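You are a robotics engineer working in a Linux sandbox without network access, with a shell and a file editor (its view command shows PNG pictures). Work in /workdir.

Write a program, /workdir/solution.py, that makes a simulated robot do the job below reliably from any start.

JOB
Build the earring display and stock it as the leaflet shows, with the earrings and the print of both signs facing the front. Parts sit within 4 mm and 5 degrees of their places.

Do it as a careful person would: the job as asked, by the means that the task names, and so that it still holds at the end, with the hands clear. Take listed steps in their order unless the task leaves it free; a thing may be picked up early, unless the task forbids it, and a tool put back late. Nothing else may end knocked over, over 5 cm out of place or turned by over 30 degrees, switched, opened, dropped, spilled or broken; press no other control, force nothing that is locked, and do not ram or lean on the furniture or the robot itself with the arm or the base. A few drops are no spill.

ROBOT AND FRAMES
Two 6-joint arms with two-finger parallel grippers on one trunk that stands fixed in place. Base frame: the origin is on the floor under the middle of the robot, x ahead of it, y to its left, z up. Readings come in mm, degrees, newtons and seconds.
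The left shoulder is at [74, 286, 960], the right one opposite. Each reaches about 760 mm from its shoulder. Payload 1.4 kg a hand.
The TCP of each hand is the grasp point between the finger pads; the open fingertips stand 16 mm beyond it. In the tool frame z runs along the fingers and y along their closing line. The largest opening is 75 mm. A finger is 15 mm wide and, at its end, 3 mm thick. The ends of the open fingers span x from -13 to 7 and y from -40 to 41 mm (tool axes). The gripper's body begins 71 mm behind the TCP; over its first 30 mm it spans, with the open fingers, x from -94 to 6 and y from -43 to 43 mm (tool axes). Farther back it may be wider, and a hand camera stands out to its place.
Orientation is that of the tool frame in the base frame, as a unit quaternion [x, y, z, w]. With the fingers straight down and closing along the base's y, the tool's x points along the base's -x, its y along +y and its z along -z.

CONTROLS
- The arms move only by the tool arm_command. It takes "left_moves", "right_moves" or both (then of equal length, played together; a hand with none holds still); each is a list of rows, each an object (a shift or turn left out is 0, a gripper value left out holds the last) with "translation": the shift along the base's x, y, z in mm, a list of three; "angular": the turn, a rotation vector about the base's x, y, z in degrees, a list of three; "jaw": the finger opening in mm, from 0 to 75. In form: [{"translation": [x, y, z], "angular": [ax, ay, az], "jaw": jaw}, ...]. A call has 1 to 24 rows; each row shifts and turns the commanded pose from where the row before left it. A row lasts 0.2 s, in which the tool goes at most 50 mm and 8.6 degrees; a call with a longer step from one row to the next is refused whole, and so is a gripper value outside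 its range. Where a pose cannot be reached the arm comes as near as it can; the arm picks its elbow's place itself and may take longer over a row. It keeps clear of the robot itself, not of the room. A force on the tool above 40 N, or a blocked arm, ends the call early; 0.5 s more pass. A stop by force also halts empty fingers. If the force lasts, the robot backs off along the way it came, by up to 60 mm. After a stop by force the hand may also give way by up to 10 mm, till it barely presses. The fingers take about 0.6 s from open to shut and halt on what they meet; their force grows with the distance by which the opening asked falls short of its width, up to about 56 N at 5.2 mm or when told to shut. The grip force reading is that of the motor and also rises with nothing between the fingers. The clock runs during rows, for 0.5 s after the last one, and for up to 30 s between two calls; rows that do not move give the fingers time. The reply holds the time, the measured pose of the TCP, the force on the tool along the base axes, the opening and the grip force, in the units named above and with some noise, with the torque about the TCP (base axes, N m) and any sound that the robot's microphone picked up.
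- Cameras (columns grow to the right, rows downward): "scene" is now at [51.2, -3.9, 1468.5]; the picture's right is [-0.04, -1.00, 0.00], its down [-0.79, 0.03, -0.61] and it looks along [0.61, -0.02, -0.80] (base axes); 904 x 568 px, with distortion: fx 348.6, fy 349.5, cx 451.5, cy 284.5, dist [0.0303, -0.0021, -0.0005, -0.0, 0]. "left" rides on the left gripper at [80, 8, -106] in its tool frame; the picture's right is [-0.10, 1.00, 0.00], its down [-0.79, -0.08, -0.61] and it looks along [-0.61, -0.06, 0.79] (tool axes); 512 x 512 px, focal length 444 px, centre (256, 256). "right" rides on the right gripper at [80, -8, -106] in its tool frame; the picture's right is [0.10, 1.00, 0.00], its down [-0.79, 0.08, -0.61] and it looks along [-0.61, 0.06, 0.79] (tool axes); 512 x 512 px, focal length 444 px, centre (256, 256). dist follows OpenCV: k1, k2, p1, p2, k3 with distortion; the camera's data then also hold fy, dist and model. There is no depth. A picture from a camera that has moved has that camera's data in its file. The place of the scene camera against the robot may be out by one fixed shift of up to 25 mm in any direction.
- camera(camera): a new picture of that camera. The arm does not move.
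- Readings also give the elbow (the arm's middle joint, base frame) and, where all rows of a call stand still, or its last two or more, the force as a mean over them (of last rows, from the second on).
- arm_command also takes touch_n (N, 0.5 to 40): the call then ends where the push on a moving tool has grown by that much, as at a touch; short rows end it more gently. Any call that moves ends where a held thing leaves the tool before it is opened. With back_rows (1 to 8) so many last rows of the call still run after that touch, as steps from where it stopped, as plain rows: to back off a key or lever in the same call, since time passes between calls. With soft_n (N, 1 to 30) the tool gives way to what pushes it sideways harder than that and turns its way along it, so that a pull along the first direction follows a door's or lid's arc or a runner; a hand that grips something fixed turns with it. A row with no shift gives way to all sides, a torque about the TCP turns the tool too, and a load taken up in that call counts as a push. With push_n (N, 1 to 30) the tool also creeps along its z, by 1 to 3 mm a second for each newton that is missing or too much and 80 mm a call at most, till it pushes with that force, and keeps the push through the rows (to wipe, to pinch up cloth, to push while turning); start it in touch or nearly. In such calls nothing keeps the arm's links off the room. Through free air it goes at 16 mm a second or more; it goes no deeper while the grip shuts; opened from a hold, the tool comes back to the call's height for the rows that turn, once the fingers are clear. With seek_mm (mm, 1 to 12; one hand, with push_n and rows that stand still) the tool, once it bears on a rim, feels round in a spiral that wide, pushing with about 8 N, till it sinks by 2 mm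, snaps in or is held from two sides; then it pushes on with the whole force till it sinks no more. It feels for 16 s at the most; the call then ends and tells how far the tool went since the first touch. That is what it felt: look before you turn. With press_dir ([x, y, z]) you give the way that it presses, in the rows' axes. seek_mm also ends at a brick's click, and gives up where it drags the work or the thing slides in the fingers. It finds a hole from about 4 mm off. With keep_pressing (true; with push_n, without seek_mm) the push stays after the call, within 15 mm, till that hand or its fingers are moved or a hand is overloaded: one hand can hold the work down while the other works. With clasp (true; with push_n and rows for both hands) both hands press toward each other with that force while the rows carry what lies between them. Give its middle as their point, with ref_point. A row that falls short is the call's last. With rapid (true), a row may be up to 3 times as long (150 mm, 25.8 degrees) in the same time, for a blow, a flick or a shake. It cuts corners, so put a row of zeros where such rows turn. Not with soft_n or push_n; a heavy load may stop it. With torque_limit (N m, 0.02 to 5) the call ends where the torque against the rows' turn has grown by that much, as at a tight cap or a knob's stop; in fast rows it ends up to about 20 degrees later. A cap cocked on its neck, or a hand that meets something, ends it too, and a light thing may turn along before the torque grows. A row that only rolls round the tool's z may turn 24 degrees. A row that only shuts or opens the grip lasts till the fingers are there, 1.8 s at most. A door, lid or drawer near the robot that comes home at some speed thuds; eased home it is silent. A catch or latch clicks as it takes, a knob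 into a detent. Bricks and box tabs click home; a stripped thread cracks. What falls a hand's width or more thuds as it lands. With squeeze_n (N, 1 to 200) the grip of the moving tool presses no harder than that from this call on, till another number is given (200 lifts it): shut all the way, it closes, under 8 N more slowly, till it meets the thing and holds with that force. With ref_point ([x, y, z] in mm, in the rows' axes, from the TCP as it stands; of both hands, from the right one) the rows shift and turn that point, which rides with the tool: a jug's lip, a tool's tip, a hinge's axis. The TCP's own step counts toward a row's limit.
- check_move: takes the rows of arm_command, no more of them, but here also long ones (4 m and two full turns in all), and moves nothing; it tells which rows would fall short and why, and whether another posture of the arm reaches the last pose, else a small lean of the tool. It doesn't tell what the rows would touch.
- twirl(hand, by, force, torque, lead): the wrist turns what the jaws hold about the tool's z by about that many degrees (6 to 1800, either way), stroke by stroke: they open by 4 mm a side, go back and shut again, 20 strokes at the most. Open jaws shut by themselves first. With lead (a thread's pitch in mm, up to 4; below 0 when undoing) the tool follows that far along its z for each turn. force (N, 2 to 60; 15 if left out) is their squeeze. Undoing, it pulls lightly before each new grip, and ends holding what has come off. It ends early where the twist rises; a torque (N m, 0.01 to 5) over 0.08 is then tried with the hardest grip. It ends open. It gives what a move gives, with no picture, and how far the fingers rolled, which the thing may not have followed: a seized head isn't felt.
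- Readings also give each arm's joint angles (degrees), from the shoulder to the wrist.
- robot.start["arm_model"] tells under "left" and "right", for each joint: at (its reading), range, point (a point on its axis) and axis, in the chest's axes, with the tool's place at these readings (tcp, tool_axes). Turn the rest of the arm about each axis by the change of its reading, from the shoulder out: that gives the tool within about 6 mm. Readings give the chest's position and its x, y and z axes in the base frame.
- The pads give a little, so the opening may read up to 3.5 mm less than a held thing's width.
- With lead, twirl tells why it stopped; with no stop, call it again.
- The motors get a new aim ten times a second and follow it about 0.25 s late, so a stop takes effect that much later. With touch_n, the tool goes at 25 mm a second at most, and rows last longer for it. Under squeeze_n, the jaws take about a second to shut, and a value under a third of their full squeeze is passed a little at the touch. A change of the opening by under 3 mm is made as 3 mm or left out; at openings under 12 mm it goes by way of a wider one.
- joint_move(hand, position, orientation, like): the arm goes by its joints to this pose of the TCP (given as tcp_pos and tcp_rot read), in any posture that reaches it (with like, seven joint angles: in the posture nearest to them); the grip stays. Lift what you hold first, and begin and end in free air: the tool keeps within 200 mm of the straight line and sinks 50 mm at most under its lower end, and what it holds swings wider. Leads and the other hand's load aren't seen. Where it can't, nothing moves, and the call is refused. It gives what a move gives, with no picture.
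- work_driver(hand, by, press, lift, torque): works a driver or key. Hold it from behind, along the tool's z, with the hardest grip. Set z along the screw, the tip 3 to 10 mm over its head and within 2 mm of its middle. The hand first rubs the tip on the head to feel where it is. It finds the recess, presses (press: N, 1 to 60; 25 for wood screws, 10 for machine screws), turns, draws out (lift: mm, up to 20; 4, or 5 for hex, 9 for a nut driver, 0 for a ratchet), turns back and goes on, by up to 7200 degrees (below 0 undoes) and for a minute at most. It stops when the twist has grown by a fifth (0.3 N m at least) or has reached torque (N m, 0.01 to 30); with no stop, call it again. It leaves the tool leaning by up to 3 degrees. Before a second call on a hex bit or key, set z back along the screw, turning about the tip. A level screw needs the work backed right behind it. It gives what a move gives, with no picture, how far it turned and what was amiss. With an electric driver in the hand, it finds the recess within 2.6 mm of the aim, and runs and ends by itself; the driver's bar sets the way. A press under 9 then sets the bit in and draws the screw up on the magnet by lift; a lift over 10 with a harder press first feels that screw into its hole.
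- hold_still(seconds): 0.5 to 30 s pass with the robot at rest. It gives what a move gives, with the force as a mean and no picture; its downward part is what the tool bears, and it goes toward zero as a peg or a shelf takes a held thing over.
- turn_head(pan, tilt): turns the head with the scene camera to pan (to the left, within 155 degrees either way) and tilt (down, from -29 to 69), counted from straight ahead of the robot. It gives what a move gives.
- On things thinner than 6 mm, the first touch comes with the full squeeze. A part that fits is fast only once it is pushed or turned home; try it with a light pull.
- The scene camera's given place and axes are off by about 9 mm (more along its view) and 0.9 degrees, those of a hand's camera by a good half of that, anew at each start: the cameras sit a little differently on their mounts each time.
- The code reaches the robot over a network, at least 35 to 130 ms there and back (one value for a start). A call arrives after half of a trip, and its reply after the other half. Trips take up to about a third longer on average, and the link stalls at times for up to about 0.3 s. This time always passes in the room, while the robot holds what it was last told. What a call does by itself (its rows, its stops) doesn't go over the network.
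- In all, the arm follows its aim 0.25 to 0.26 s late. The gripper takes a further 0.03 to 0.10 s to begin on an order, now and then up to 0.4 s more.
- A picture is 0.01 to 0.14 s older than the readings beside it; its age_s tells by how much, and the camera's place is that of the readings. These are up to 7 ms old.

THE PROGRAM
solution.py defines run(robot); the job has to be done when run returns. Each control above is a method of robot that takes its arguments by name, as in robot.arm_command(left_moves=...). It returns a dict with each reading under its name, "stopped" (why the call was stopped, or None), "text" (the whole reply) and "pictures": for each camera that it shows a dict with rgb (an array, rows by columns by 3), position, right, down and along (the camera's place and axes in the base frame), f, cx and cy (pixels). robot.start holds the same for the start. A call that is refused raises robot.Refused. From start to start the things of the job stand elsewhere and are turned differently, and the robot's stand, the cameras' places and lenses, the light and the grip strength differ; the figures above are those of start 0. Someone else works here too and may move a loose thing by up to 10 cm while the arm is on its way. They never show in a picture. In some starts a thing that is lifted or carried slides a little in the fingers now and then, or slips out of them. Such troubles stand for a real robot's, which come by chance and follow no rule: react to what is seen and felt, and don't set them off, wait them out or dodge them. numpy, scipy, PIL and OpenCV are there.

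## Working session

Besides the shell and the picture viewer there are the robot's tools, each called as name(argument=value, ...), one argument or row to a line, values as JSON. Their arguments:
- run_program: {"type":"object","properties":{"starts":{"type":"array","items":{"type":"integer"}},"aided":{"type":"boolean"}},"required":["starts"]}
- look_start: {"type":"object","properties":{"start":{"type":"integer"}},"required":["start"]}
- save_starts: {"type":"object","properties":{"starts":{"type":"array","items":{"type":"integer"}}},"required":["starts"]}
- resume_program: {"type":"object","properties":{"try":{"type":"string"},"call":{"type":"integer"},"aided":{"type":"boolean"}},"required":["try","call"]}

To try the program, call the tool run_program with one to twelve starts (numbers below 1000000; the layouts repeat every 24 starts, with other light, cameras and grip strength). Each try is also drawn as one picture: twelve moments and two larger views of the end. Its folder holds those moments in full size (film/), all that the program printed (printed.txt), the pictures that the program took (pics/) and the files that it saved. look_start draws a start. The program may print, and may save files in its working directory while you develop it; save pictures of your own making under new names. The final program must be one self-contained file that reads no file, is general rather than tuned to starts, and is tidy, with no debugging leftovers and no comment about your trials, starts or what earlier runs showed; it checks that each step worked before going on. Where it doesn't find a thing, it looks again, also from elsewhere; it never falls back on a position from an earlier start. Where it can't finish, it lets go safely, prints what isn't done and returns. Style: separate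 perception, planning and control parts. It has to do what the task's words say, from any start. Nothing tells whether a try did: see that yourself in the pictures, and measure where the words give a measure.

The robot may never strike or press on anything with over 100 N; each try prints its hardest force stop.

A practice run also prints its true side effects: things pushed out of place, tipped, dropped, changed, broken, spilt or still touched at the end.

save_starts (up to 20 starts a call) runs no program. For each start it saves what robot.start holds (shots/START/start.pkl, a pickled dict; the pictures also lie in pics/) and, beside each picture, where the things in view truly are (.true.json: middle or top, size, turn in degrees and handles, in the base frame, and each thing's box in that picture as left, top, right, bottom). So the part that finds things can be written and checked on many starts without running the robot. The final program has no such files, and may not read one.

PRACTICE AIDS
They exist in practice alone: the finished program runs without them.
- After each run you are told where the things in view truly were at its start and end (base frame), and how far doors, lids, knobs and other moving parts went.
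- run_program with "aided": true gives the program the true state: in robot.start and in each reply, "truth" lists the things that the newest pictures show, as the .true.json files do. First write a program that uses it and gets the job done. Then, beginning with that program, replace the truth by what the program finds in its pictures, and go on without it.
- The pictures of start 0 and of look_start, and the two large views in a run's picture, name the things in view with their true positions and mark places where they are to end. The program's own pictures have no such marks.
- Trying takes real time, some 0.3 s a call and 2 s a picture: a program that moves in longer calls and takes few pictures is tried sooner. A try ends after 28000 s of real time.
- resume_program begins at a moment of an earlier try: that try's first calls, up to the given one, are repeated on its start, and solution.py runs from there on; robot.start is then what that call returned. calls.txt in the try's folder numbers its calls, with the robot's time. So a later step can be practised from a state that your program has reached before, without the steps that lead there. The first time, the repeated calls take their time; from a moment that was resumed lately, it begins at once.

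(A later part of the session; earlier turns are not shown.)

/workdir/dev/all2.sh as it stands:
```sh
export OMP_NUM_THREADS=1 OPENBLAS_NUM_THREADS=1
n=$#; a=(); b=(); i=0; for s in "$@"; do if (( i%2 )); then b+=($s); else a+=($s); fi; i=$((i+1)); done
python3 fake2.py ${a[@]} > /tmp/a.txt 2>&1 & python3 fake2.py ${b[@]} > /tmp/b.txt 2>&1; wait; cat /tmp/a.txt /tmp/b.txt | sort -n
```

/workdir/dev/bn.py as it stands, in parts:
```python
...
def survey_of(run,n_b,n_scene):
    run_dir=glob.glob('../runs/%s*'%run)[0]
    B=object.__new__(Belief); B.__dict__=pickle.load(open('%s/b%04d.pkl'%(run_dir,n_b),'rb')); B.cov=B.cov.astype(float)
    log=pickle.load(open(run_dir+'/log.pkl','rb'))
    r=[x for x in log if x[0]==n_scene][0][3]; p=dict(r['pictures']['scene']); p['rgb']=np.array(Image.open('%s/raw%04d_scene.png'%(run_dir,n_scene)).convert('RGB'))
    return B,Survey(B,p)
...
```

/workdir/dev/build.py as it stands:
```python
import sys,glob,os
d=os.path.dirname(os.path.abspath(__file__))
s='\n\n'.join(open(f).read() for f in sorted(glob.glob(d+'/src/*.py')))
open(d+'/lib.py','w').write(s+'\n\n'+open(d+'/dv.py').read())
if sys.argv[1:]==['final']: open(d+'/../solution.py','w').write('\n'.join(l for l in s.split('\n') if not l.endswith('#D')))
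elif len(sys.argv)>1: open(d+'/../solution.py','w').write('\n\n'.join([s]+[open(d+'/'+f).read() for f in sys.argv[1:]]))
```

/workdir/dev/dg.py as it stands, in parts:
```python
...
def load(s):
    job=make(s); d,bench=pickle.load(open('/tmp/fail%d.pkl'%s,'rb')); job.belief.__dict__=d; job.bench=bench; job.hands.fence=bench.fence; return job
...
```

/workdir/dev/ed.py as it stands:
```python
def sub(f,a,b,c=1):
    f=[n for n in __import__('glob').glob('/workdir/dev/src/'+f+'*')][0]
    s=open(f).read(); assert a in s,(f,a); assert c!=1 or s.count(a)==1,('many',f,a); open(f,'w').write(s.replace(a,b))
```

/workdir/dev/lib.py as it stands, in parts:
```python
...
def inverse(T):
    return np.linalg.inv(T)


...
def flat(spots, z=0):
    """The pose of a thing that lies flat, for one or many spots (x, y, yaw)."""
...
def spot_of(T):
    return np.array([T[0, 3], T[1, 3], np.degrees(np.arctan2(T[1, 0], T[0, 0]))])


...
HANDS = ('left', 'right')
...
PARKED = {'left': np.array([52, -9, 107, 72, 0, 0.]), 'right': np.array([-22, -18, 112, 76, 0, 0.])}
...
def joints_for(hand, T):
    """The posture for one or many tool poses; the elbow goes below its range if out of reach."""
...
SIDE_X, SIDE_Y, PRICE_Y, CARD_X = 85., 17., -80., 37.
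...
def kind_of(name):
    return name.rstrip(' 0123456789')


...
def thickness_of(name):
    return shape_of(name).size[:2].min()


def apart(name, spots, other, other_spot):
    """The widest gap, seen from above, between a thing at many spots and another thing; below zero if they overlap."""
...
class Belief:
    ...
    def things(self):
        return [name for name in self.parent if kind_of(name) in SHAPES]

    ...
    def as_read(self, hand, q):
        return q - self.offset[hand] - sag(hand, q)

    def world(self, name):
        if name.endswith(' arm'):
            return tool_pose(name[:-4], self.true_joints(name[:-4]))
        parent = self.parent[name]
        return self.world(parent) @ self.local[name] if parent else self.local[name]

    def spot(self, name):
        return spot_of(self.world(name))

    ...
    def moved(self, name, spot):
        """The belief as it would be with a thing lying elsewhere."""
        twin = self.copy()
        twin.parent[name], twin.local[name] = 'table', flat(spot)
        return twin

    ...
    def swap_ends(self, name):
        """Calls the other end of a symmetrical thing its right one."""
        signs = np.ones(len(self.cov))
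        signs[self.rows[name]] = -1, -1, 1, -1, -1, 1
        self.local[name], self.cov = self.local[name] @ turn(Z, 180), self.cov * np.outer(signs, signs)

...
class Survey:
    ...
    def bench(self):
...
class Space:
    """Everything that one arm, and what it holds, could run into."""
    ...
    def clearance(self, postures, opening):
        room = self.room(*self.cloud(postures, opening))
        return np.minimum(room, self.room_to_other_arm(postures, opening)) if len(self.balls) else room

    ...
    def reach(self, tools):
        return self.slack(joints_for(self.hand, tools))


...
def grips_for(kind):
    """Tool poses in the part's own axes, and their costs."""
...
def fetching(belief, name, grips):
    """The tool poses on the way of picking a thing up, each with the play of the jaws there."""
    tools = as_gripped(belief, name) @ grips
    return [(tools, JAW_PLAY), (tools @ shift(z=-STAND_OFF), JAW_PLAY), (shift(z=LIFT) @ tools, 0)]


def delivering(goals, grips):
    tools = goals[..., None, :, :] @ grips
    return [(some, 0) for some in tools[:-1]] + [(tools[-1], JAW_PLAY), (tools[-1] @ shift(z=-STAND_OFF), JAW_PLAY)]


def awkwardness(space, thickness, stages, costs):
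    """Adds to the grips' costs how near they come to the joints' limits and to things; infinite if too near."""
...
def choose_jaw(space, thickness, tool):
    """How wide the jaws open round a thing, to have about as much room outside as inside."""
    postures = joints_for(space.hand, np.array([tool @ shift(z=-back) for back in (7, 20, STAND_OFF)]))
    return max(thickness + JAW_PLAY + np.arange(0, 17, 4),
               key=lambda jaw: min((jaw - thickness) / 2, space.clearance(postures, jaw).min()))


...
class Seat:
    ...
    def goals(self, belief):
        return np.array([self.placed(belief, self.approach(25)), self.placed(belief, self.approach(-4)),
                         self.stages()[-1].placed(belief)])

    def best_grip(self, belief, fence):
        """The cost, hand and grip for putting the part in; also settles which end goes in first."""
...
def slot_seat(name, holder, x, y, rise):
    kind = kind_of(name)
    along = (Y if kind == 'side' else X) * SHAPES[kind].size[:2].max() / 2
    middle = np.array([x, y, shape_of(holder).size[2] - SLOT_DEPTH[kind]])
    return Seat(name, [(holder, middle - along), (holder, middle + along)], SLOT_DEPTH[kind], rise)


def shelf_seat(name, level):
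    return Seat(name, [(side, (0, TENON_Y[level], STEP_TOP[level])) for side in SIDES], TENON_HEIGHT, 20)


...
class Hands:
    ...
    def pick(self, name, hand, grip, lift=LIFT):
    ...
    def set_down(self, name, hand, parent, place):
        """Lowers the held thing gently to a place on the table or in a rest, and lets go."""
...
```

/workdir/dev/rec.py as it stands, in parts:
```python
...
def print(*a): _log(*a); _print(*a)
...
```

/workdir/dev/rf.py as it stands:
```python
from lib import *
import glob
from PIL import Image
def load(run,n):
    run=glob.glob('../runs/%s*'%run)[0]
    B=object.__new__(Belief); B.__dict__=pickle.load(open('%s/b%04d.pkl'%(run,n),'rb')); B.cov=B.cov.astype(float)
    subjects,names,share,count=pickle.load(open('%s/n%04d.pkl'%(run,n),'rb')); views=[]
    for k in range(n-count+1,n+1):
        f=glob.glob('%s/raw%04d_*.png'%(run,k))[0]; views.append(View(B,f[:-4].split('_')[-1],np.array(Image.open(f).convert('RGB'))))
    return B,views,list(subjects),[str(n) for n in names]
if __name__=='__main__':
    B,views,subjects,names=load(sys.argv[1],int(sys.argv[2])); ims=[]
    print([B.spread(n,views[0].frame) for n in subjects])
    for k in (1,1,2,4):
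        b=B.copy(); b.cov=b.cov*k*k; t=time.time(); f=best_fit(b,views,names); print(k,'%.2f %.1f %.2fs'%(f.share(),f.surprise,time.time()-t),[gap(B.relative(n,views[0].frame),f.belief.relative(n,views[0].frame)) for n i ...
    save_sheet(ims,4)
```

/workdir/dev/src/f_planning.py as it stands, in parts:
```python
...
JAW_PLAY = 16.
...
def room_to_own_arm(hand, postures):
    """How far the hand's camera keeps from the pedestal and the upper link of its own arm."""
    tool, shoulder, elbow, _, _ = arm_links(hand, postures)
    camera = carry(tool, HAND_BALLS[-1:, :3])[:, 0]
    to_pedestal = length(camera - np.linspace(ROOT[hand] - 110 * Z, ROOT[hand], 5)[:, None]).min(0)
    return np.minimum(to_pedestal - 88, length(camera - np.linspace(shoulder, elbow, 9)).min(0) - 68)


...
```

```bash
cd /workdir/dev; python3 - <<'E'
from ed import sub
sub('c_b', """    def family(self, name):""", """    def neighbours(self, name):
        \"\"\"The other things that stand on the table.\"\"\"
        return [other for other in self.things() if self.parent[other] == 'table' and other != name]

    def family(self, name):""")
sub('f_w', """    others = [name for name in belief.things() if belief.parent[name] == 'table' and name != 'base']
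""", "")
sub('f_w', "            for name in others:\n", "            for name in belief.neighbours('base'):\n")
sub('f_w', """    for other in belief.things():
        if belief.parent[other] == 'table' and other not in (name, 'base'):
""", """    for other in belief.neighbours(name):
        if other != 'base':
""")
sub('j_j', """                    # The pictures on the way correct the belief; the spot keeps its place by its neighbour.
                    neighbour = min(neighbours(belief, name), key=lambda other: apart(name, spot, other, belief.spot(other)))
                    place = inverse(belief.local[neighbour]) @ flat(spot)
                    hands.pick(name, hand, grip)
                    hands.set_down(name, hand, 'table', flat(spot_of(belief.local[neighbour] @ place)))
""", """                    # The pictures taken for the pick correct the belief; the spot keeps its place by the nearest thing.
                    near = min(belief.neighbours(name), key=lambda other: apart(name, spot, other, belief.spot(other)))
                    place = inverse(belief.local[near]) @ flat(spot)
                    hands.pick(name, hand, grip)
                    hands.set_down(name, hand, 'table', belief.local[near] @ place)
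""")
E
python3 build.py; cat > t22.py <<'E'
from lib import *
import bn
for h in HANDS: print(room_to_own_arm(h,PARKED[h][None]))
for q in ([9,-28,142,42,-23,-3],[-53,-53,161,29,20,-30],[-61,-41,140,59,28,-34],[-40,-42,134,68,23,-13],[26,-24,138,50,-27,6]): print(room_to_own_arm('left',np.array([q],float)))
B0,S=bn.survey_of('040_start25',25,4); bench=S.bench()
B=object.__new__(Belief); B.__dict__=pickle.load(open('../runs/040_start25/b0242.pkl','rb')); B.cov=B.cov.astype(float)
c,h,g=shelf_seat('shelf 1',2).best_grip(B,bench.fence); print(c,h,g[:3,3],choose_jaw(Space(B,h,bench.fence,ignore=['shelf 1'],alone=True),'shelf 1',B.world('shelf 1')@g))
B0,S=bn.survey_of('040_start41',37,4); bench=S.bench()
for nb in (155,165,172,189,199):
  B=object.__new__(Belief); B.__dict__=pickle.load(open('../runs/040_start41/b%04d.pkl'%nb,'rb')); B.cov=B.cov.astype(float)
  for nm,way in (('side 2',1),('side 1',-1)):
    c,h,g=slot_seat(nm,'base',way*SIDE_X,SIDE_Y,18).best_grip(B,bench.fence); q=joints_for(h,B.world(nm)@g); print(nb,nm,c,h,g[:3,3],g[:3,2],B.as_read(h,q),Space(B,h,bench.fence,ignore=[nm],alone=True).clearance(q[None],22))
E
python3 t22.py
```

```text
[54.26]
[34.07]
[-7.2]
[0.1]
[-9.89]
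[-17.7]
[-7.32]
inf left [12.44  0.   15.36] 44.0
155 side 2 7.53400979167035 left [  0.   -29.59  72.78] [-0.    0.91 -0.42] [-11.02  78.28  38.45   3.64  16.83  -7.88] [21.1]
155 side 1 5.572674257511633 left [  0.   -29.59  72.78] [-0.    0.91 -0.42] [-3.26 71.94 51.67 -3.84  9.73 -4.56] [21.1]
165 side 2 8.139932287687497 left [  0.   -30.1   71.77] [-0.    0.94 -0.34] [-11.45  76.94  45.83  -7.52  18.06  -6.8 ] [7.35]
165 side 1 5.634797373345522 left [  0.   -29.59  72.78] [-0.    0.91 -0.42] [-3.61 72.93 49.7  -2.76 10.67 -4.66] [20.91]
172 side 2 8.139932287687497 left [  0.   -30.1   71.77] [-0.    0.94 -0.34] [-11.45  76.94  45.83  -7.52  18.06  -6.8 ] [7.35]
172 side 1 5.634797373345522 left [  0.   -29.59  72.78] [-0.    0.91 -0.42] [-3.61 72.93 49.7  -2.76 10.67 -4.66] [20.91]
189 side 2 8.164738019348839 left [  0.   -30.1   71.77] [-0.    0.94 -0.34] [-11.48  77.26  45.24  -7.25  18.08  -6.78] [7.24]
189 side 1 5.65038680885555 left [  0.   -29.59  72.78] [-0.    0.91 -0.42] [-3.66 73.19 49.21 -2.53 10.72 -4.65] [20.79]
199 side 2 8.21789760473577 left [  0.   -30.1   71.77] [-0.    0.94 -0.34] [-11.54  77.79  44.16  -6.76  18.08  -6.79] [7.16]
199 side 1 5.680066628480148 left [  0.   -29.59  72.78] [-0.    0.91 -0.42] [-3.76 73.62 48.38 -2.18 10.77 -4.66] [20.65]
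```

```bash
cd /workdir/dev; cat > t22.py <<'E'
from lib import *
import bn
B0,S=bn.survey_of('040_start25',25,4); bench=S.bench()
B1=object.__new__(Belief); B1.__dict__=pickle.load(open('../runs/040_start25/b0242.pkl','rb')); B1.cov=B1.cov.astype(float)
name='shelf 1'; poses,costs=grips_for('shelf'); th=thickness_of(name); seat=shelf_seat(name,2)
for dx in (0,-3,-7):
  B=B1.moved(name,B1.spot(name)+(dx,0,0))
  for sw in (0,1):
    h='right'; sp=Space(B,h,bench.fence,ignore=[name],alone=True); st=fetching(B,name,poses)
    R=np.array([sp.clearance(joints_for(h,t),th+p) for t,p in st]).min(0); SL=np.array([sp.reach(t) for t,p in st]).min(0)
    for seat.end in (-1,1):
      c=awkwardness(sp,th,delivering(seat.goals(B),poses),costs*0); ok=np.isfinite(c)&(SL>1.5)
      print(dx,sw,seat.end,ok.sum(),[(poses[k][0,3].round(),poses[k][0,2].round(2),R[k].round(1)) for k in np.flatnonzero(ok)[np.argsort(-R[ok])][:3]])
    B.swap_ends(name)
E
python3 t22.py | sed 's/np.float64//g'
```

```text
0 0 -1 5 [((-9.0), (-0.41), (3.3)), ((6.0), (-0.41), (3.2)), ((21.0), (-0.41), (3.1))]
0 0 1 13 [((-9.0), (-0.41), (3.3)), ((4.0), (-0.28), (3.2)), ((6.0), (-0.41), (3.2))]
0 1 -1 8 [((21.0), (-0.41), (3.3)), ((6.0), (-0.41), (3.0)), ((-9.0), (-0.41), (2.9))]
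0 1 1 16 [((47.0), (-0.14), (3.4)), ((34.0), (-0.28), (3.4)), ((32.0), (-0.14), (3.4))]
-3 0 -1 5 [((21.0), (-0.41), (5.8)), ((6.0), (-0.41), (5.8)), ((-9.0), (-0.41), (5.8))]
-3 0 1 13 [((45.0), (0.0), (6.0)), ((47.0), (-0.14), (5.9)), ((32.0), (-0.14), (5.9))]
-3 1 -1 8 [((-9.0), (-0.41), (5.8)), ((6.0), (-0.41), (5.8)), ((21.0), (-0.41), (5.8))]
-3 1 1 16 [((45.0), (0.0), (6.0)), ((17.0), (-0.14), (5.9)), ((32.0), (-0.14), (5.9))]
-7 0 -1 5 [((21.0), (-0.41), (5.8)), ((6.0), (-0.41), (5.8)), ((-9.0), (-0.41), (5.8))]
-7 0 1 13 [((45.0), (0.0), (6.0)), ((47.0), (-0.14), (5.9)), ((32.0), (-0.14), (5.9))]
-7 1 -1 8 [((-9.0), (-0.41), (5.8)), ((6.0), (-0.41), (5.8)), ((21.0), (-0.41), (5.8))]
-7 1 1 16 [((45.0), (0.0), (6.0)), ((17.0), (-0.14), (5.9)), ((32.0), (-0.14), (5.9))]
```

```bash
cd /workdir/dev; python3 - <<'E'
from ed import sub
sub('f_p', "return JAW_PLAY / 2 if kind_of(name) == 'shelf'", "return JAW_PLAY / 4 if kind_of(name) == 'shelf'")
E
python3 build.py; timeout 560 bash all2.sh 1 17 2 10 16 3 8 12
```

```text
1 [430 -55 -87] PARK RIMr32 si:l4 si:l3 sh:l4 sh:l5 sh:r6 ca:r5 ca:r5 ca:r3 ca:r4 ca:r3 Dca:r2 ca:r2 pr:r3 he:r10 PUSHr20 Sca:r2 Sca:r2 Sca:r2 Sca:r2 Sca:r2 Sca:r2 t80
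2 [430  35 267] PARK RIMl31 RIMl44 si:l3 si:l3 sh:l7 sh:l5 sh:l5 ca:r5 ca:r6 ca:r4 Dca:r1 STAGE ca:r3 ca:l3 ca:r3 ca:r3 pr:r3 he:r7 PUSHr13 Sca:l2 Sca:l2 Sca:l2 Sca:l2 Sca:l2 Sca:l2 t82
3 [415 -55 270] PARK PARK RIMr36 RIMl31 RIMr18 si:l4 si:l3 sh:l6 sh:l5 sh:l6 ca:r4 ca:r4 ca:r3 ca:r4 ca:r3 Dca:r1 ca:r2 pr:r3 he:r7 PUSHr13 Sca:r2 Sca:r2 Sca:r2 Sca:r2 Sca:r2 Sca:r2 t93
8 [415  50 -90] PARK PARK RIMl29 si:l4 si:l5 sh:l5 sh:l5 sh:l5 ca:r6 ca:r6 ca:r4 Dca:r1 STAGE ca:r3 ca:l3 ca:r3 ca:r3 pr:r3 he:r7 PUSHr17 Sca:l2 Sca:l2 Sca:l2 Sca:l2 Sca:l2 Sca:l2 t89
10 [370  80 -90] PARK RIMl25 si:l3 si:l3 sh:l4 sh:l4 sh:l5 ca:r4 ca:r5 ca:r3 Dca:r1 STAGE ca:r3 ca:l3 ca:r4 ca:r4 pr:r3 he:r6 PUSHr15 Sca:l2 Sca:l2 Sca:l2 Sca:l2 Sca:l2 Sca:l2 t98
12 [385  95 267] PARK RIMl23 RIMl32 si:l3 si:l4 sh:l4 sh:l4 sh:l5 ca:r5 ca:r5 ca:r5 Dca:r1 STAGE ca:r3 ca:l3 ca:r4 ca:r4 pr:r3 he:r6 PUSHr15 Sca:l2 Sca:l2 Sca:l2 Sca:l2 Sca:l2 Sca:l2 t93
16 [400  50 -93] PARK RIMl39 RIMl25 si:l3 si:l2 sh:l4 sh:l4 sh:l5 ca:r4 ca:r5 ca:r3 Dca:r1 STAGE ca:r3 ca:l3 ca:r3 ca:r3 pr:r3 he:r6 PUSHr18 Sca:l2 Sca:l2 Sca:l2 Sca:l2 Sca:l2 Sca:l2 t93
17 [445 -40 -90] PARK RIMl9 RIMl41 si:l7 si:l6 sh:l5 sh:l5 sh:l9 ca:r5 ca:r6 ca:r4 ca:r6 ca:r4 Dca:r1 ca:r3 pr:r2 he:r8 PUSHr18 Sca:l2 Sca:r2 Sca:r2 Sca:r2 Sca:r2 Sca:l2 t75
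```

```bash
cd /workdir/dev; python3 build.py dv.py rec.py; python3 -c "import ast;ast.parse(open('../solution.py').read())"; cp -r src src_041
```

```text
(no output)
```

run_program(
  starts=[25,41,205,207,210,211,212,213,214,216],
)

```text
start 25: the program ran to its end; ended at 2162 s after 1458 calls; force stops 0; side effects: none; picture: runs/041_start25/film.png
truly, at the start (base frame, mm): display base middle [640.0, -36.0, 750.0], turned -109.0 degrees; stepped side middle [654.0, 284.0, 851.0], turned -70.0 degrees; stepped side middle [681.0, 209.0, 851.0], turned -70.0 degrees; display shelf middle [441.0, 259.0, 746.0], turned -92.0 degrees; display shelf middle [513.0, 332.0, 746.0], turned 84.0 degrees; display shelf middle [423.0, -11.0, 746.0], turned -82.0 degrees; pink earring card middle [541.0, -329.0, 774.0], turned -88.0 degrees; teal earring card middle [469.0, -244.0, 774.0], turned -88.0 degrees; white earring card middle [544.0, -416.0, 774.0], turned -88.0 degrees; pink earring card middle [474.0, -418.0, 774.0], turned -88.0 degrees; teal earring card middle [539.0, -242.0, 774.0], turned -88.0 degrees; white earring card middle [471.0, -331.0, 774.0], turned -88.0 degrees; header sign middle [683.0, -325.0, 766.0], turned -88.0 degrees; price sign middle [613.0, -327.0, 765.0], turned -88.0 degrees; candle lid middle [500.0, 485.0, 748.0], turned -90.0 degrees; floor fan vanes middle [537.0, -716.0, 990.0], turned to 0.0 degrees (shut 0.0, open 180.0)
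truly, at the end (base frame, mm): display base middle [421.0, -44.0, 750.0], turned -88.0 degrees; stepped side middle [435.0, 42.0, 855.0], turned -88.0 degrees; stepped side middle [440.0, -128.0, 855.0], turned -88.0 degrees; display shelf middle [427.0, -43.0, 828.0], turned -89.0 degrees; display shelf middle [385.0, -45.0, 786.0], turned -89.0 degrees; display shelf middle [470.0, -42.0, 870.0], turned -88.0 degrees; pink earring card middle [382.0, -8.0, 813.0], turned -89.0 degrees; teal earring card middle [466.0, -5.0, 897.0], turned -88.0 degrees; white earring card middle [424.0, -7.0, 855.0], turned -89.0 degrees; pink earring card middle [426.0, -80.0, 855.0], turned -89.0 degrees; teal earring card middle [383.0, -81.0, 813.0], turned -89.0 degrees; white earring card middle [470.0, -80.0, 897.0], turned -88.0 degrees; header sign middle [499.0, -41.0, 958.0], turned -88.0 degrees; price sign middle [341.0, -46.0, 769.0], turned -89.0 degrees; candle lid middle [500.0, 485.0, 748.0], turned -90.0 degrees; candle lid middle [500.0, 570.0, 748.0], turned -90.0 degrees
truly, parts that move: floor fan vanes turns from 0 (shut) to 180 (open) degrees: 0 at the start, 0 to 0 on the way, 0 at the end
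Trying again: the shelf 2 is not in the hand.
Trying again: stopped in row 1 (left hand): the held thing left the tool; the commanded pose is now the measured one.
The shelf 2 has slipped out of the hand.

start 41: the program ran to its end; ended at 2246 s after 1439 calls; force stops 0; side effects: none; picture: runs/041_start41/film.png
truly, at the start (base frame, mm): display base middle [644.0, 19.0, 750.0], turned -173.0 degrees; stepped side middle [771.0, 293.0, 851.0], turned -85.0 degrees; stepped side middle [779.0, 213.0, 851.0], turned -85.0 degrees; display shelf middle [429.0, 273.0, 746.0], turned 82.0 degrees; display shelf middle [544.0, 294.0, 746.0], turned -95.0 degrees; display shelf middle [439.0, -33.0, 746.0], turned 111.0 degrees; pink earring card middle [499.0, -290.0, 774.0], turned -88.0 degrees; teal earring card middle [425.0, -206.0, 774.0], turned -88.0 degrees; white earring card middle [502.0, -377.0, 774.0], turned -88.0 degrees; pink earring card middle [432.0, -380.0, 774.0], turned -88.0 degrees; teal earring card middle [495.0, -203.0, 774.0], turned -88.0 degrees; white earring card middle [429.0, -293.0, 774.0], turned -88.0 degrees; header sign middle [640.0, -284.0, 766.0], turned -88.0 degrees; price sign middle [570.0, -287.0, 765.0], turned -88.0 degrees; candle lid middle [500.0, 535.0, 748.0], turned -90.0 degrees; floor fan vanes middle [537.0, -666.0, 990.0], turned to 0.0 degrees (shut 0.0, open 180.0)
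truly, at the end (base frame, mm): display base middle [416.0, -17.0, 750.0], turned -88.0 degrees; stepped side middle [430.0, 69.0, 855.0], turned -88.0 degrees; stepped side middle [436.0, -101.0, 855.0], turned -88.0 degrees; display shelf middle [465.0, -15.0, 870.0], turned 92.0 degrees; display shelf middle [382.0, -18.0, 786.0], turned -88.0 degrees; display shelf middle [423.0, -16.0, 828.0], turned 92.0 degrees; pink earring card middle [378.0, 20.0, 813.0], turned -88.0 degrees; teal earring card middle [461.0, 21.0, 897.0], turned -88.0 degrees; white earring card middle [420.0, 21.0, 855.0], turned -88.0 degrees; pink earring card middle [423.0, -54.0, 855.0], turned -88.0 degrees; teal earring card middle [381.0, -55.0, 813.0], turned -88.0 degrees; white earring card middle [464.0, -51.0, 897.0], turned -88.0 degrees; header sign middle [495.0, -15.0, 958.0], turned -88.0 degrees; price sign middle [336.0, -20.0, 769.0], turned -89.0 degrees; card rest middle [540.0, -288.0, 749.0], turned -87.0 degrees; candle lid middle [500.0, 535.0, 748.0], turned -90.0 degrees
truly, parts that move: floor fan vanes turns from 0 (shut) to 180 (open) degrees: 0 at the start, 0 to 0 on the way, 0 at the end
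Trying again: the left camera does not find the base.
Trying again: no place to put the shelf 3 aside.
Trying again: the side 1 is not seen over its place.

start 205: the program ran to its end; ended at 1959 s after 1276 calls; force stops 0; side effects: none; picture: runs/041_start205/film.png
truly, at the start (base frame, mm): display base middle [489.0, -97.0, 750.0], turned -89.0 degrees; stepped side middle [671.0, 200.0, 851.0], turned -115.0 degrees; stepped side middle [636.0, 128.0, 851.0], turned -115.0 degrees; display shelf middle [332.0, 155.0, 746.0], turned -98.0 degrees; display shelf middle [480.0, 220.0, 746.0], turned -78.0 degrees; display shelf middle [344.0, -65.0, 746.0], turned -93.0 degrees; pink earring card middle [444.0, -361.0, 774.0], turned -91.0 degrees; teal earring card middle [375.0, -273.0, 774.0], turned -91.0 degrees; white earring card middle [442.0, -448.0, 774.0], turned -91.0 degrees; pink earring card middle [372.0, -447.0, 774.0], turned -91.0 degrees; teal earring card middle [445.0, -274.0, 774.0], turned -91.0 degrees; white earring card middle [374.0, -360.0, 774.0], turned -91.0 degrees; header sign middle [585.0, -363.0, 766.0], turned -91.0 degrees; price sign middle [515.0, -362.0, 765.0], turned -91.0 degrees; floor fan vanes middle [437.0, -766.0, 990.0], turned to 0.0 degrees (shut 0.0, open 180.0); card rest middle [480.0, -361.0, 749.0], turned -91.0 degrees
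truly, at the end (base frame, mm): display base middle [380.0, -28.0, 750.0], turned -90.0 degrees; stepped side middle [396.0, 57.0, 855.0], turned -90.0 degrees; stepped side middle [396.0, -114.0, 855.0], turned -90.0 degrees; display shelf middle [428.0, -28.0, 870.0], turned 90.0 degrees; display shelf middle [344.0, -29.0, 786.0], turned -90.0 degrees; display shelf middle [387.0, -28.0, 828.0], turned 90.0 degrees; pink earring card middle [342.0, 8.0, 813.0], turned -90.0 degrees; teal earring card middle [426.0, 8.0, 897.0], turned -90.0 degrees; white earring card middle [384.0, 8.0, 855.0], turned -90.0 degrees; pink earring card middle [384.0, -66.0, 855.0], turned -90.0 degrees; teal earring card middle [342.0, -66.0, 813.0], turned -90.0 degrees; white earring card middle [425.0, -66.0, 897.0], turned -90.0 degrees; header sign middle [459.0, -28.0, 958.0], turned -90.0 degrees; price sign middle [300.0, -29.0, 769.0], turned -91.0 degrees; candle lid middle [400.0, 435.0, 748.0], turned -90.0 degrees; candle lid middle [400.0, 520.0, 748.0], turned -90.0 degrees
truly, parts that move: floor fan vanes turns from 0 (shut) to 180 (open) degrees: 0 at the start, 0 to 0 on the way, 0 at the end

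start 207: the program ran to its end; ended at 2945 s after 1811 calls; force stops 0; side effects: none; picture: runs/041_start207/film.png
truly, at the start (base frame, mm): display base middle [549.0, -42.0, 750.0], turned -95.0 degrees; stepped side middle [553.0, 238.0, 851.0], turned -101.0 degrees; stepped side middle [537.0, 160.0, 851.0], turned -101.0 degrees; display shelf middle [326.0, 186.0, 746.0], turned -93.0 degrees; display shelf middle [400.0, 227.0, 746.0], turned -87.0 degrees; display shelf middle [378.0, -62.0, 746.0], turned -84.0 degrees; pink earring card middle [470.0, -328.0, 774.0], turned -92.0 degrees; teal earring card middle [403.0, -239.0, 774.0], turned -92.0 degrees; white earring card middle [468.0, -415.0, 774.0], turned -92.0 degrees; pink earring card middle [398.0, -413.0, 774.0], turned -92.0 degrees; teal earring card middle [473.0, -241.0, 774.0], turned -92.0 degrees; white earring card middle [400.0, -326.0, 774.0], turned -92.0 degrees; header sign middle [612.0, -332.0, 766.0], turned -92.0 degrees; price sign middle [542.0, -330.0, 765.0], turned -92.0 degrees; card rest middle [507.0, -329.0, 749.0], turned -92.0 degrees; slotted rest middle [545.0, 199.0, 747.0], turned -101.0 degrees
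truly, at the end (base frame, mm): display base middle [383.0, -15.0, 750.0], turned -96.0 degrees; stepped side middle [408.0, 68.0, 855.0], turned -96.0 degrees; stepped side middle [391.0, -102.0, 855.0], turned -96.0 degrees; display shelf middle [432.0, -20.0, 870.0], turned 84.0 degrees; display shelf middle [389.0, -16.0, 828.0], turned -96.0 degrees; display shelf middle [348.0, -12.0, 786.0], turned -96.0 degrees; pink earring card middle [349.0, 24.0, 813.0], turned -96.0 degrees; teal earring card middle [433.0, 16.0, 897.0], turned -96.0 degrees; white earring card middle [391.0, 21.0, 855.0], turned -96.0 degrees; pink earring card middle [383.0, -53.0, 855.0], turned -96.0 degrees; teal earring card middle [341.0, -49.0, 813.0], turned -96.0 degrees; white earring card middle [425.0, -57.0, 897.0], turned -96.0 degrees; header sign middle [461.0, -23.0, 958.0], turned -96.0 degrees; price sign middle [303.0, -7.0, 769.0], turned -96.0 degrees; candle lid middle [400.0, 485.0, 748.0], turned -90.0 degrees; candle lid middle [400.0, 570.0, 748.0], turned -90.0 degrees
truly, parts that move: floor fan vanes turns from 0 (shut) to 180 (open) degrees: 0 at the start, 0 to 0 on the way, 0 at the end
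Trying again: the shelf 3 is not where it was.
Trying again: some cards keep leaning.

start 210: the program ran to its end; ended at 2241 s after 1487 calls; force stops 0; side effects: none; picture: runs/041_start210/film.png
truly, at the start (base frame, mm): display base middle [546.0, 1.0, 750.0], turned -77.0 degrees; stepped side middle [605.0, 301.0, 851.0], turned -94.0 degrees; stepped side middle [599.0, 222.0, 851.0], turned -94.0 degrees; display shelf middle [334.0, 307.0, 746.0], turned -98.0 degrees; display shelf middle [444.0, 313.0, 746.0], turned -106.0 degrees; display shelf middle [365.0, -31.0, 746.0], turned -79.0 degrees; pink earring card middle [480.0, -296.0, 774.0], turned -91.0 degrees; teal earring card middle [411.0, -209.0, 774.0], turned -91.0 degrees; white earring card middle [479.0, -383.0, 774.0], turned -91.0 degrees; pink earring card middle [409.0, -383.0, 774.0], turned -91.0 degrees; teal earring card middle [481.0, -209.0, 774.0], turned -91.0 degrees; white earring card middle [410.0, -296.0, 774.0], turned -91.0 degrees; header sign middle [622.0, -298.0, 766.0], turned -91.0 degrees; price sign middle [552.0, -297.0, 765.0], turned -91.0 degrees; floor fan vanes middle [437.0, -666.0, 990.0], turned to 0.0 degrees (shut 0.0, open 180.0); slotted rest middle [602.0, 261.0, 747.0], turned -94.0 degrees
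truly, at the end (base frame, mm): display base middle [365.0, -13.0, 750.0], turned -90.0 degrees; stepped side middle [382.0, 71.0, 855.0], turned -90.0 degrees; stepped side middle [382.0, -99.0, 855.0], turned -90.0 degrees; display shelf middle [373.0, -14.0, 828.0], turned 90.0 degrees; display shelf middle [330.0, -14.0, 786.0], turned 90.0 degrees; display shelf middle [414.0, -14.0, 870.0], turned 90.0 degrees; pink earring card middle [327.0, 23.0, 813.0], turned -90.0 degrees; teal earring card middle [412.0, 24.0, 897.0], turned -90.0 degrees; white earring card middle [369.0, 24.0, 855.0], turned -90.0 degrees; pink earring card middle [370.0, -50.0, 855.0], turned -90.0 degrees; teal earring card middle [328.0, -51.0, 813.0], turned -90.0 degrees; white earring card middle [412.0, -50.0, 897.0], turned -90.0 degrees; header sign middle [445.0, -14.0, 958.0], turned -90.0 degrees; price sign middle [286.0, -13.0, 769.0], turned -91.0 degrees; candle lid middle [400.0, 535.0, 748.0], turned -90.0 degrees; candle lid middle [400.0, 620.0, 748.0], turned -90.0 degrees
truly, parts that move: floor fan vanes turns from 0 (shut) to 180 (open) degrees: 0 at the start, 0 to 0 on the way, 0 at the end
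Trying again: some cards keep leaning.

start 211: the program ran to its end; ended at 1901 s after 1229 calls; force stops 0; side effects: none; picture: runs/041_start211/film.png
truly, at the start (base frame, mm): display base middle [534.0, -33.0, 750.0], turned -86.0 degrees; stepped side middle [546.0, 245.0, 851.0], turned -74.0 degrees; stepped side middle [567.0, 168.0, 851.0], turned -74.0 degrees; display shelf middle [331.0, 226.0, 746.0], turned 91.0 degrees; display shelf middle [418.0, 212.0, 746.0], turned -87.0 degrees; display shelf middle [329.0, -65.0, 746.0], turned 116.0 degrees; pink earring card middle [460.0, -324.0, 774.0], turned -96.0 degrees; teal earring card middle [400.0, -230.0, 774.0], turned -96.0 degrees; white earring card middle [450.0, -410.0, 774.0], turned -96.0 degrees; pink earring card middle [381.0, -403.0, 774.0], turned -96.0 degrees; teal earring card middle [469.0, -237.0, 774.0], turned -96.0 degrees; white earring card middle [390.0, -316.0, 774.0], turned -96.0 degrees; header sign middle [600.0, -339.0, 766.0], turned -96.0 degrees; price sign middle [531.0, -332.0, 765.0], turned -96.0 degrees; floor fan vanes middle [437.0, -716.0, 990.0], turned to 0.0 degrees (shut 0.0, open 180.0); slotted rest middle [556.0, 207.0, 747.0], turned -74.0 degrees
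truly, at the end (base frame, mm): display base middle [381.0, -36.0, 750.0], turned -96.0 degrees; stepped side middle [406.0, 47.0, 855.0], turned -96.0 degrees; stepped side middle [390.0, -123.0, 855.0], turned -96.0 degrees; display shelf middle [429.0, -41.0, 870.0], turned 85.0 degrees; display shelf middle [388.0, -37.0, 828.0], turned -96.0 degrees; display shelf middle [346.0, -33.0, 786.0], turned 85.0 degrees; pink earring card middle [347.0, 3.0, 813.0], turned -95.0 degrees; teal earring card middle [429.0, -4.0, 897.0], turned -95.0 degrees; white earring card middle [389.0, -1.0, 855.0], turned -96.0 degrees; pink earring card middle [382.0, -74.0, 855.0], turned -96.0 degrees; teal earring card middle [340.0, -70.0, 813.0], turned -95.0 degrees; white earring card middle [424.0, -78.0, 897.0], turned -95.0 degrees; header sign middle [459.0, -44.0, 958.0], turned -95.0 degrees; price sign middle [302.0, -28.0, 769.0], turned -96.0 degrees; candle lid middle [400.0, 485.0, 748.0], turned -90.0 degrees; candle lid middle [400.0, 570.0, 748.0], turned -90.0 degrees
truly, parts that move: floor fan vanes turns from 0 (shut) to 180 (open) degrees: 0 at the start, 0 to 0 on the way, 0 at the end

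start 212: the program ran to its end; ended at 1769 s after 1162 calls; force stops 0; side effects: none; picture: runs/041_start212/film.png
truly, at the start (base frame, mm): display base middle [523.0, -105.0, 750.0], turned -87.0 degrees; stepped side middle [566.0, 221.0, 851.0], turned -59.0 degrees; stepped side middle [607.0, 152.0, 851.0], turned -59.0 degrees; display shelf middle [329.0, 204.0, 746.0], turned 86.0 degrees; display shelf middle [438.0, 211.0, 746.0], turned -87.0 degrees; display shelf middle [345.0, -127.0, 746.0], turned -75.0 degrees; pink earring card middle [472.0, -399.0, 774.0], turned -87.0 degrees; teal earring card middle [398.0, -315.0, 774.0], turned -87.0 degrees; white earring card middle [475.0, -486.0, 774.0], turned -87.0 degrees; pink earring card middle [406.0, -489.0, 774.0], turned -87.0 degrees; teal earring card middle [468.0, -312.0, 774.0], turned -87.0 degrees; white earring card middle [402.0, -402.0, 774.0], turned -87.0 degrees; header sign middle [613.0, -393.0, 766.0], turned -87.0 degrees; price sign middle [543.0, -396.0, 765.0], turned -87.0 degrees; card rest middle [508.0, -397.0, 749.0], turned -87.0 degrees; slotted rest middle [586.0, 186.0, 747.0], turned -59.0 degrees
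truly, at the end (base frame, mm): display base middle [388.0, -71.0, 750.0], turned -88.0 degrees; stepped side middle [402.0, 15.0, 855.0], turned -88.0 degrees; stepped side middle [407.0, -155.0, 855.0], turned -88.0 degrees; display shelf middle [437.0, -69.0, 870.0], turned 92.0 degrees; display shelf middle [395.0, -70.0, 828.0], turned -88.0 degrees; display shelf middle [352.0, -72.0, 786.0], turned -88.0 degrees; pink earring card middle [348.0, -36.0, 813.0], turned -88.0 degrees; teal earring card middle [434.0, -33.0, 897.0], turned -88.0 degrees; white earring card middle [392.0, -34.0, 855.0], turned -88.0 degrees; pink earring card middle [393.0, -107.0, 855.0], turned -88.0 degrees; teal earring card middle [353.0, -109.0, 813.0], turned -88.0 degrees; white earring card middle [434.0, -107.0, 897.0], turned -88.0 degrees; header sign middle [467.0, -68.0, 958.0], turned -88.0 degrees; price sign middle [308.0, -74.0, 769.0], turned -88.0 degrees; candle lid middle [400.0, 520.0, 748.0], turned -90.0 degrees; candle lid middle [400.0, 435.0, 748.0], turned -90.0 degrees
truly, parts that move: floor fan vanes turns from 0 (shut) to 180 (open) degrees: 0 at the start, 0 to 0 on the way, 0 at the end

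start 213: the program ran to its end; ended at 2249 s after 1477 calls; force stops 0; side effects: none; picture: runs/041_start213/film.png
truly, at the start (base frame, mm): display base middle [524.0, -46.0, 750.0], turned -79.0 degrees; stepped side middle [583.0, 223.0, 851.0], turned -86.0 degrees; stepped side middle [589.0, 144.0, 851.0], turned -86.0 degrees; display shelf middle [372.0, 208.0, 746.0], turned 75.0 degrees; display shelf middle [455.0, 210.0, 746.0], turned -91.0 degrees; display shelf middle [359.0, -87.0, 746.0], turned 97.0 degrees; pink earring card middle [532.0, -341.0, 774.0], turned -84.0 degrees; teal earring card middle [454.0, -261.0, 774.0], turned -84.0 degrees; white earring card middle [541.0, -427.0, 774.0], turned -84.0 degrees; pink earring card middle [471.0, -434.0, 774.0], turned -84.0 degrees; teal earring card middle [524.0, -254.0, 774.0], turned -84.0 degrees; white earring card middle [463.0, -347.0, 774.0], turned -84.0 degrees; header sign middle [673.0, -327.0, 766.0], turned -84.0 degrees; price sign middle [604.0, -334.0, 765.0], turned -84.0 degrees; floor fan vanes middle [487.0, -716.0, 990.0], turned to 0.0 degrees (shut 0.0, open 180.0); slotted rest middle [586.0, 184.0, 747.0], turned -86.0 degrees
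truly, at the end (base frame, mm): display base middle [391.0, -71.0, 750.0], turned -90.0 degrees; stepped side middle [408.0, 14.0, 855.0], turned -90.0 degrees; stepped side middle [408.0, -156.0, 855.0], turned -90.0 degrees; display shelf middle [440.0, -71.0, 870.0], turned 90.0 degrees; display shelf middle [399.0, -71.0, 828.0], turned -90.0 degrees; display shelf middle [356.0, -72.0, 786.0], turned 90.0 degrees; pink earring card middle [353.0, -35.0, 813.0], turned -90.0 degrees; teal earring card middle [438.0, -34.0, 897.0], turned -90.0 degrees; white earring card middle [397.0, -35.0, 855.0], turned -90.0 degrees; pink earring card middle [396.0, -109.0, 855.0], turned -90.0 degrees; teal earring card middle [353.0, -109.0, 813.0], turned -90.0 degrees; white earring card middle [438.0, -108.0, 897.0], turned -90.0 degrees; header sign middle [470.0, -70.0, 958.0], turned -90.0 degrees; price sign middle [311.0, -71.0, 769.0], turned -90.0 degrees; candle lid middle [450.0, 485.0, 748.0], turned -90.0 degrees; candle lid middle [450.0, 570.0, 748.0], turned -90.0 degrees
truly, parts that move: floor fan vanes turns from 0 (shut) to 180 (open) degrees: 0 at the start, 0 to 0 on the way, 0 at the end
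Trying again: some cards keep leaning.

start 214: the program ran to its end; ended at 1702 s after 1097 calls; force stops 0; side effects: none; picture: runs/041_start214/film.png
truly, at the start (base frame, mm): display base middle [516.0, -110.0, 750.0], turned -94.0 degrees; stepped side middle [612.0, 192.0, 851.0], turned -90.0 degrees; stepped side middle [612.0, 112.0, 851.0], turned -90.0 degrees; display shelf middle [369.0, 140.0, 746.0], turned -103.0 degrees; display shelf middle [549.0, 50.0, 746.0], turned 178.0 degrees; display shelf middle [322.0, -83.0, 746.0], turned 94.0 degrees; pink earring card middle [433.0, -392.0, 774.0], turned -86.0 degrees; teal earring card middle [358.0, -310.0, 774.0], turned -86.0 degrees; white earring card middle [438.0, -479.0, 774.0], turned -86.0 degrees; pink earring card middle [368.0, -483.0, 774.0], turned -86.0 degrees; teal earring card middle [427.0, -305.0, 774.0], turned -86.0 degrees; white earring card middle [363.0, -397.0, 774.0], turned -86.0 degrees; header sign middle [574.0, -383.0, 766.0], turned -86.0 degrees; price sign middle [504.0, -388.0, 765.0], turned -86.0 degrees; card rest middle [469.0, -390.0, 749.0], turned -86.0 degrees; slotted rest middle [612.0, 152.0, 747.0], turned -90.0 degrees
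truly, at the end (base frame, mm): display base middle [364.0, -89.0, 750.0], turned -90.0 degrees; stepped side middle [380.0, -3.0, 855.0], turned -90.0 degrees; stepped side middle [381.0, -173.0, 855.0], turned -90.0 degrees; display shelf middle [371.0, -88.0, 828.0], turned 90.0 degrees; display shelf middle [413.0, -88.0, 870.0], turned -90.0 degrees; display shelf middle [329.0, -89.0, 786.0], turned -90.0 degrees; pink earring card middle [327.0, -52.0, 813.0], turned -90.0 degrees; teal earring card middle [411.0, -51.0, 897.0], turned -90.0 degrees; white earring card middle [369.0, -52.0, 855.0], turned -90.0 degrees; pink earring card middle [368.0, -125.0, 855.0], turned -90.0 degrees; teal earring card middle [326.0, -126.0, 813.0], turned -90.0 degrees; white earring card middle [410.0, -125.0, 897.0], turned -90.0 degrees; header sign middle [443.0, -87.0, 958.0], turned -90.0 degrees; price sign middle [284.0, -89.0, 769.0], turned -90.0 degrees; candle lid middle [400.0, 435.0, 748.0], turned -90.0 degrees; candle lid middle [400.0, 520.0, 748.0], turned -90.0 degrees
truly, parts that move: floor fan vanes turns from 0 (shut) to 180 (open) degrees: 0 at the start, 0 to 0 on the way, 0 at the end

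start 216: the program ran to its end; ended at 483 s after 274 calls; force stops 1, the hardest at 40 N; side effects: ed side is still touched; picture: runs/041_start216/film.png
truly, at the start (base frame, mm): display base middle [657.0, -45.0, 750.0], turned -87.0 degrees; stepped side middle [728.0, 256.0, 851.0], turned -72.0 degrees; stepped side middle [754.0, 180.0, 851.0], turned -72.0 degrees; display shelf middle [418.0, 306.0, 746.0], turned 78.0 degrees; display shelf middle [544.0, 216.0, 746.0], turned -108.0 degrees; display shelf middle [437.0, 17.0, 746.0], turned -98.0 degrees; pink earring card middle [491.0, -348.0, 774.0], turned -87.0 degrees; teal earring card middle [418.0, -265.0, 774.0], turned -87.0 degrees; white earring card middle [495.0, -435.0, 774.0], turned -87.0 degrees; pink earring card middle [425.0, -438.0, 774.0], turned -87.0 degrees; teal earring card middle [488.0, -261.0, 774.0], turned -87.0 degrees; white earring card middle [422.0, -352.0, 774.0], turned -87.0 degrees; header sign middle [633.0, -342.0, 766.0], turned -87.0 degrees; price sign middle [563.0, -345.0, 765.0], turned -87.0 degrees; floor fan vanes middle [537.0, -716.0, 990.0], turned to 0.0 degrees (shut 0.0, open 180.0); card rest middle [528.0, -347.0, 749.0], turned -87.0 degrees
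truly, at the end (base frame, mm): display base middle [429.0, -22.0, 750.0], turned -88.0 degrees; stepped side middle [209.0, 444.0, 1004.0], turned -34.0 degrees; stepped side middle [449.0, -106.0, 855.0], turned -88.0 degrees; display shelf middle [418.0, 306.0, 746.0], turned 78.0 degrees; display shelf middle [562.0, 195.0, 746.0], turned -98.0 degrees; display shelf middle [535.0, 328.0, 746.0], turned 74.0 degrees; pink earring card middle [491.0, -348.0, 774.0], turned -87.0 degrees; teal earring card middle [418.0, -265.0, 774.0], turned -87.0 degrees; white earring card middle [495.0, -435.0, 774.0], turned -87.0 degrees; pink earring card middle [425.0, -438.0, 774.0], turned -87.0 degrees; teal earring card middle [488.0, -261.0, 774.0], turned -87.0 degrees; white earring card middle [422.0, -352.0, 774.0], turned -87.0 degrees; header sign middle [633.0, -342.0, 766.0], turned -87.0 degrees; price sign middle [563.0, -345.0, 765.0], turned -87.0 degrees; card rest middle [528.0, -347.0, 749.0], turned -87.0 degrees; candle lid middle [500.0, 485.0, 748.0], turned -90.0 degrees
truly, parts that move: floor fan vanes turns from 0 (shut) to 180 (open) degrees: 0 at the start, 0 to 0 on the way, 0 at the end
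Trying again: the side 1 is not seen over its place.
Trying again: the side 1 does not catch.
Trying again: the side 1 is not seen over its place.
Trying again: the side 1 is not seen over its place.
Giving up: the side 1 is not seen over its place.  Not done: side 1, shelf 1, shelf 2, shelf 3, card 1, card 2, card 3, card 4, card 5, card 6, price, header, card rest, upright cards.
While clearing the hands: stopped in row 9 (left hand): the force on the tool passed its limit at 40 N (the readings are from after the stop); the commanded pose is now the measured one.
```

```bash
cd /workdir/runs; for d in 041*; do echo $d $(ls -ld --time-style=+%H:%M $d/film | awk '{print $6}') $(grep -c LEANS $d/say.txt) $(grep -c STAND $d/say.txt) $(grep LEANS $d/say.txt | tail -1 | sed "s/ \['.*//"); done; sed -n '/INSTALL side 1/,$p' 041_start216/say.txt | cut -c1-170 | head -70
```

```text
041_start205 19:11 6 13 1275 LEANS [2.3, 3.9, 2.0, 1.4, 0.8, 2.3]
041_start207 19:33 8 20 1810 LEANS [2.2, 2.7, 1.9, 1.8, 1.4, 1.6]
041_start210 19:17 7 14 1485 LEANS [1.4, 2.1, 3.4, 2.1, 2.7, 3.9]
041_start211 19:10 3 9 1227 LEANS [3.9, 1.7, 0.9, 3.9, 1.7, 0.9]
041_start212 19:07 4 9 1161 LEANS [0.7, 1.2, 2.3, -2.9, 2.8, 0.3]
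041_start213 19:17 7 17 1476 LEANS [2.0, 1.8, 1.9, 2.0, 4.0, -0.1]
041_start214 19:05 3 7 1095 LEANS [0.3, 2.0, 1.5, 1.7, -0.1, 0.0]
041_start216 18:30 0 0
041_start25 19:15 4 11 1456 LEANS [2.0, -1.7, 1.0, 2.1, 0.3, 1.9]
041_start41 19:18 4 10 1437 LEANS [1.6, 1.7, 1.7, 1.9, 2.4, 1.8]
160 INSTALL side 1 left 3.64 1 [0.,12.,67.7] [-0.,0.9,-0.5]
168 close 38.00 [0.1,0.1,-1.4,-0.2,0.1,0.]
172 held 5.50 [-0.1,0.1,-0.9,-0.,0.5,0.2]
176     high [-2.3,27.5,42.8] [-1.9,23.4,52.] [4.7,3.7,1.5] lean [-0.2]
179   look 0.55 s3.8 side 1=0.24/129 base=0.87/78 BAD
179     catch17 [1.6,26.9,40.4] [2.1,22.2,52.] [5.8,4.7,1.7] lean [-0.2]
Trying again: the side 1 is not seen over its place.
   search side rest 0.78 [717. 165. -56.]
188     high [1.2,27.3,30.3] [1.5,23.2,39.5] [4.4,3.7,1.5] lean [0.]
191     catch17 [0.7,24.,29.6] [1.2,20.2,42.] [5.,5.,1.3] lean [0.]
194     catch18 [0.7,22.1,32.5] [1.2,16.6,44.] [5.4,4.7,2.] lean [0.1]
198     catch17 [9.5,23.9,30.4] [9.8,19.3,37.3] [5.8,2.8,1.7] lean [0.1]
201     catch18 [9.6,24.3,30.2] [9.9,19.6,37.2] [5.8,2.9,1.8] lean [0.1]
205     catch17 [12.5,22.7,29.7] [12.8,17.4,37.3] [4.3,3.1,2.] lean [0.1]
208     catch18 [12.6,23.5,29.8] [12.9,18.8,36.7] [4.6,2.8,1.8] lean [0.1]
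212     catch17 [9.7,21.8,30.3] [9.9,18.1,37.8] [4.9,3.1,1.3] lean [0.]
215     catch18 [10.,21.9,30.3] [10.2,18.2,37.6] [4.9,3.,1.4] lean [0.]
219     catch17 [9.5,21.2,30.3] [9.7,18.2,37.7] [4.8,3.,1.1] lean [0.]
222     catch18 [10.5,22.8,28.5] [10.6,19.,33.7] [5.7,2.1,1.4] lean [0.]
226     catch17 [9.7,26.1,29.4] [9.9,21.7,35.5] [4.7,2.5,1.6] lean [0.]
229     catch18 [9.9,26.9,29.7] [10.2,21.6,35.6] [5.2,2.5,2.] lean [0.]
Trying again: the side 1 does not catch.
   search shelf 3 0.79 [537. 199.  79.]
240   look 0.59 s4.6 side 1=0.21/126 base=0.82/119 BAD
240     high [-5.1,23.2,33.] [-4.,18.2,50.] [4.2,6.8,1.7] lean [0.]
Trying again: the side 1 is not seen over its place.
   search shelf 1 0.83 [518. 322.  73.]
249   look 0.54 s4.5 side 1=0.24/171 base=0.81/95 BAD
249     high [-6.2,23.8,34.2] [-5.2,18.1,50.7] [3.9,6.6,2.] lean [0.1]
Trying again: the side 1 is not seen over its place.
258   look 0.59 s4.8 side 1=0.25/98 base=0.82/95 BAD
258     high [-10.7,24.5,33.5] [-9.4,19.,51.7] [4.4,7.4,1.9] lean [0.1]
Giving up: the side 1 is not seen over its place.  Not done: side 1, shelf 1, shelf 2, shelf 3, card 1, card 2, card 3, card 4, card 5, card 6, price, header, card rest, 
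264   look 0.28 s1.4 side 1=0.28/37 side rest=0.00/0 BAD
While clearing the hands: stopped in row 9 (left hand): the force on the tool passed its limit at 40 N (the readings are from after the stop); the commanded pose is now t
end t=483
```

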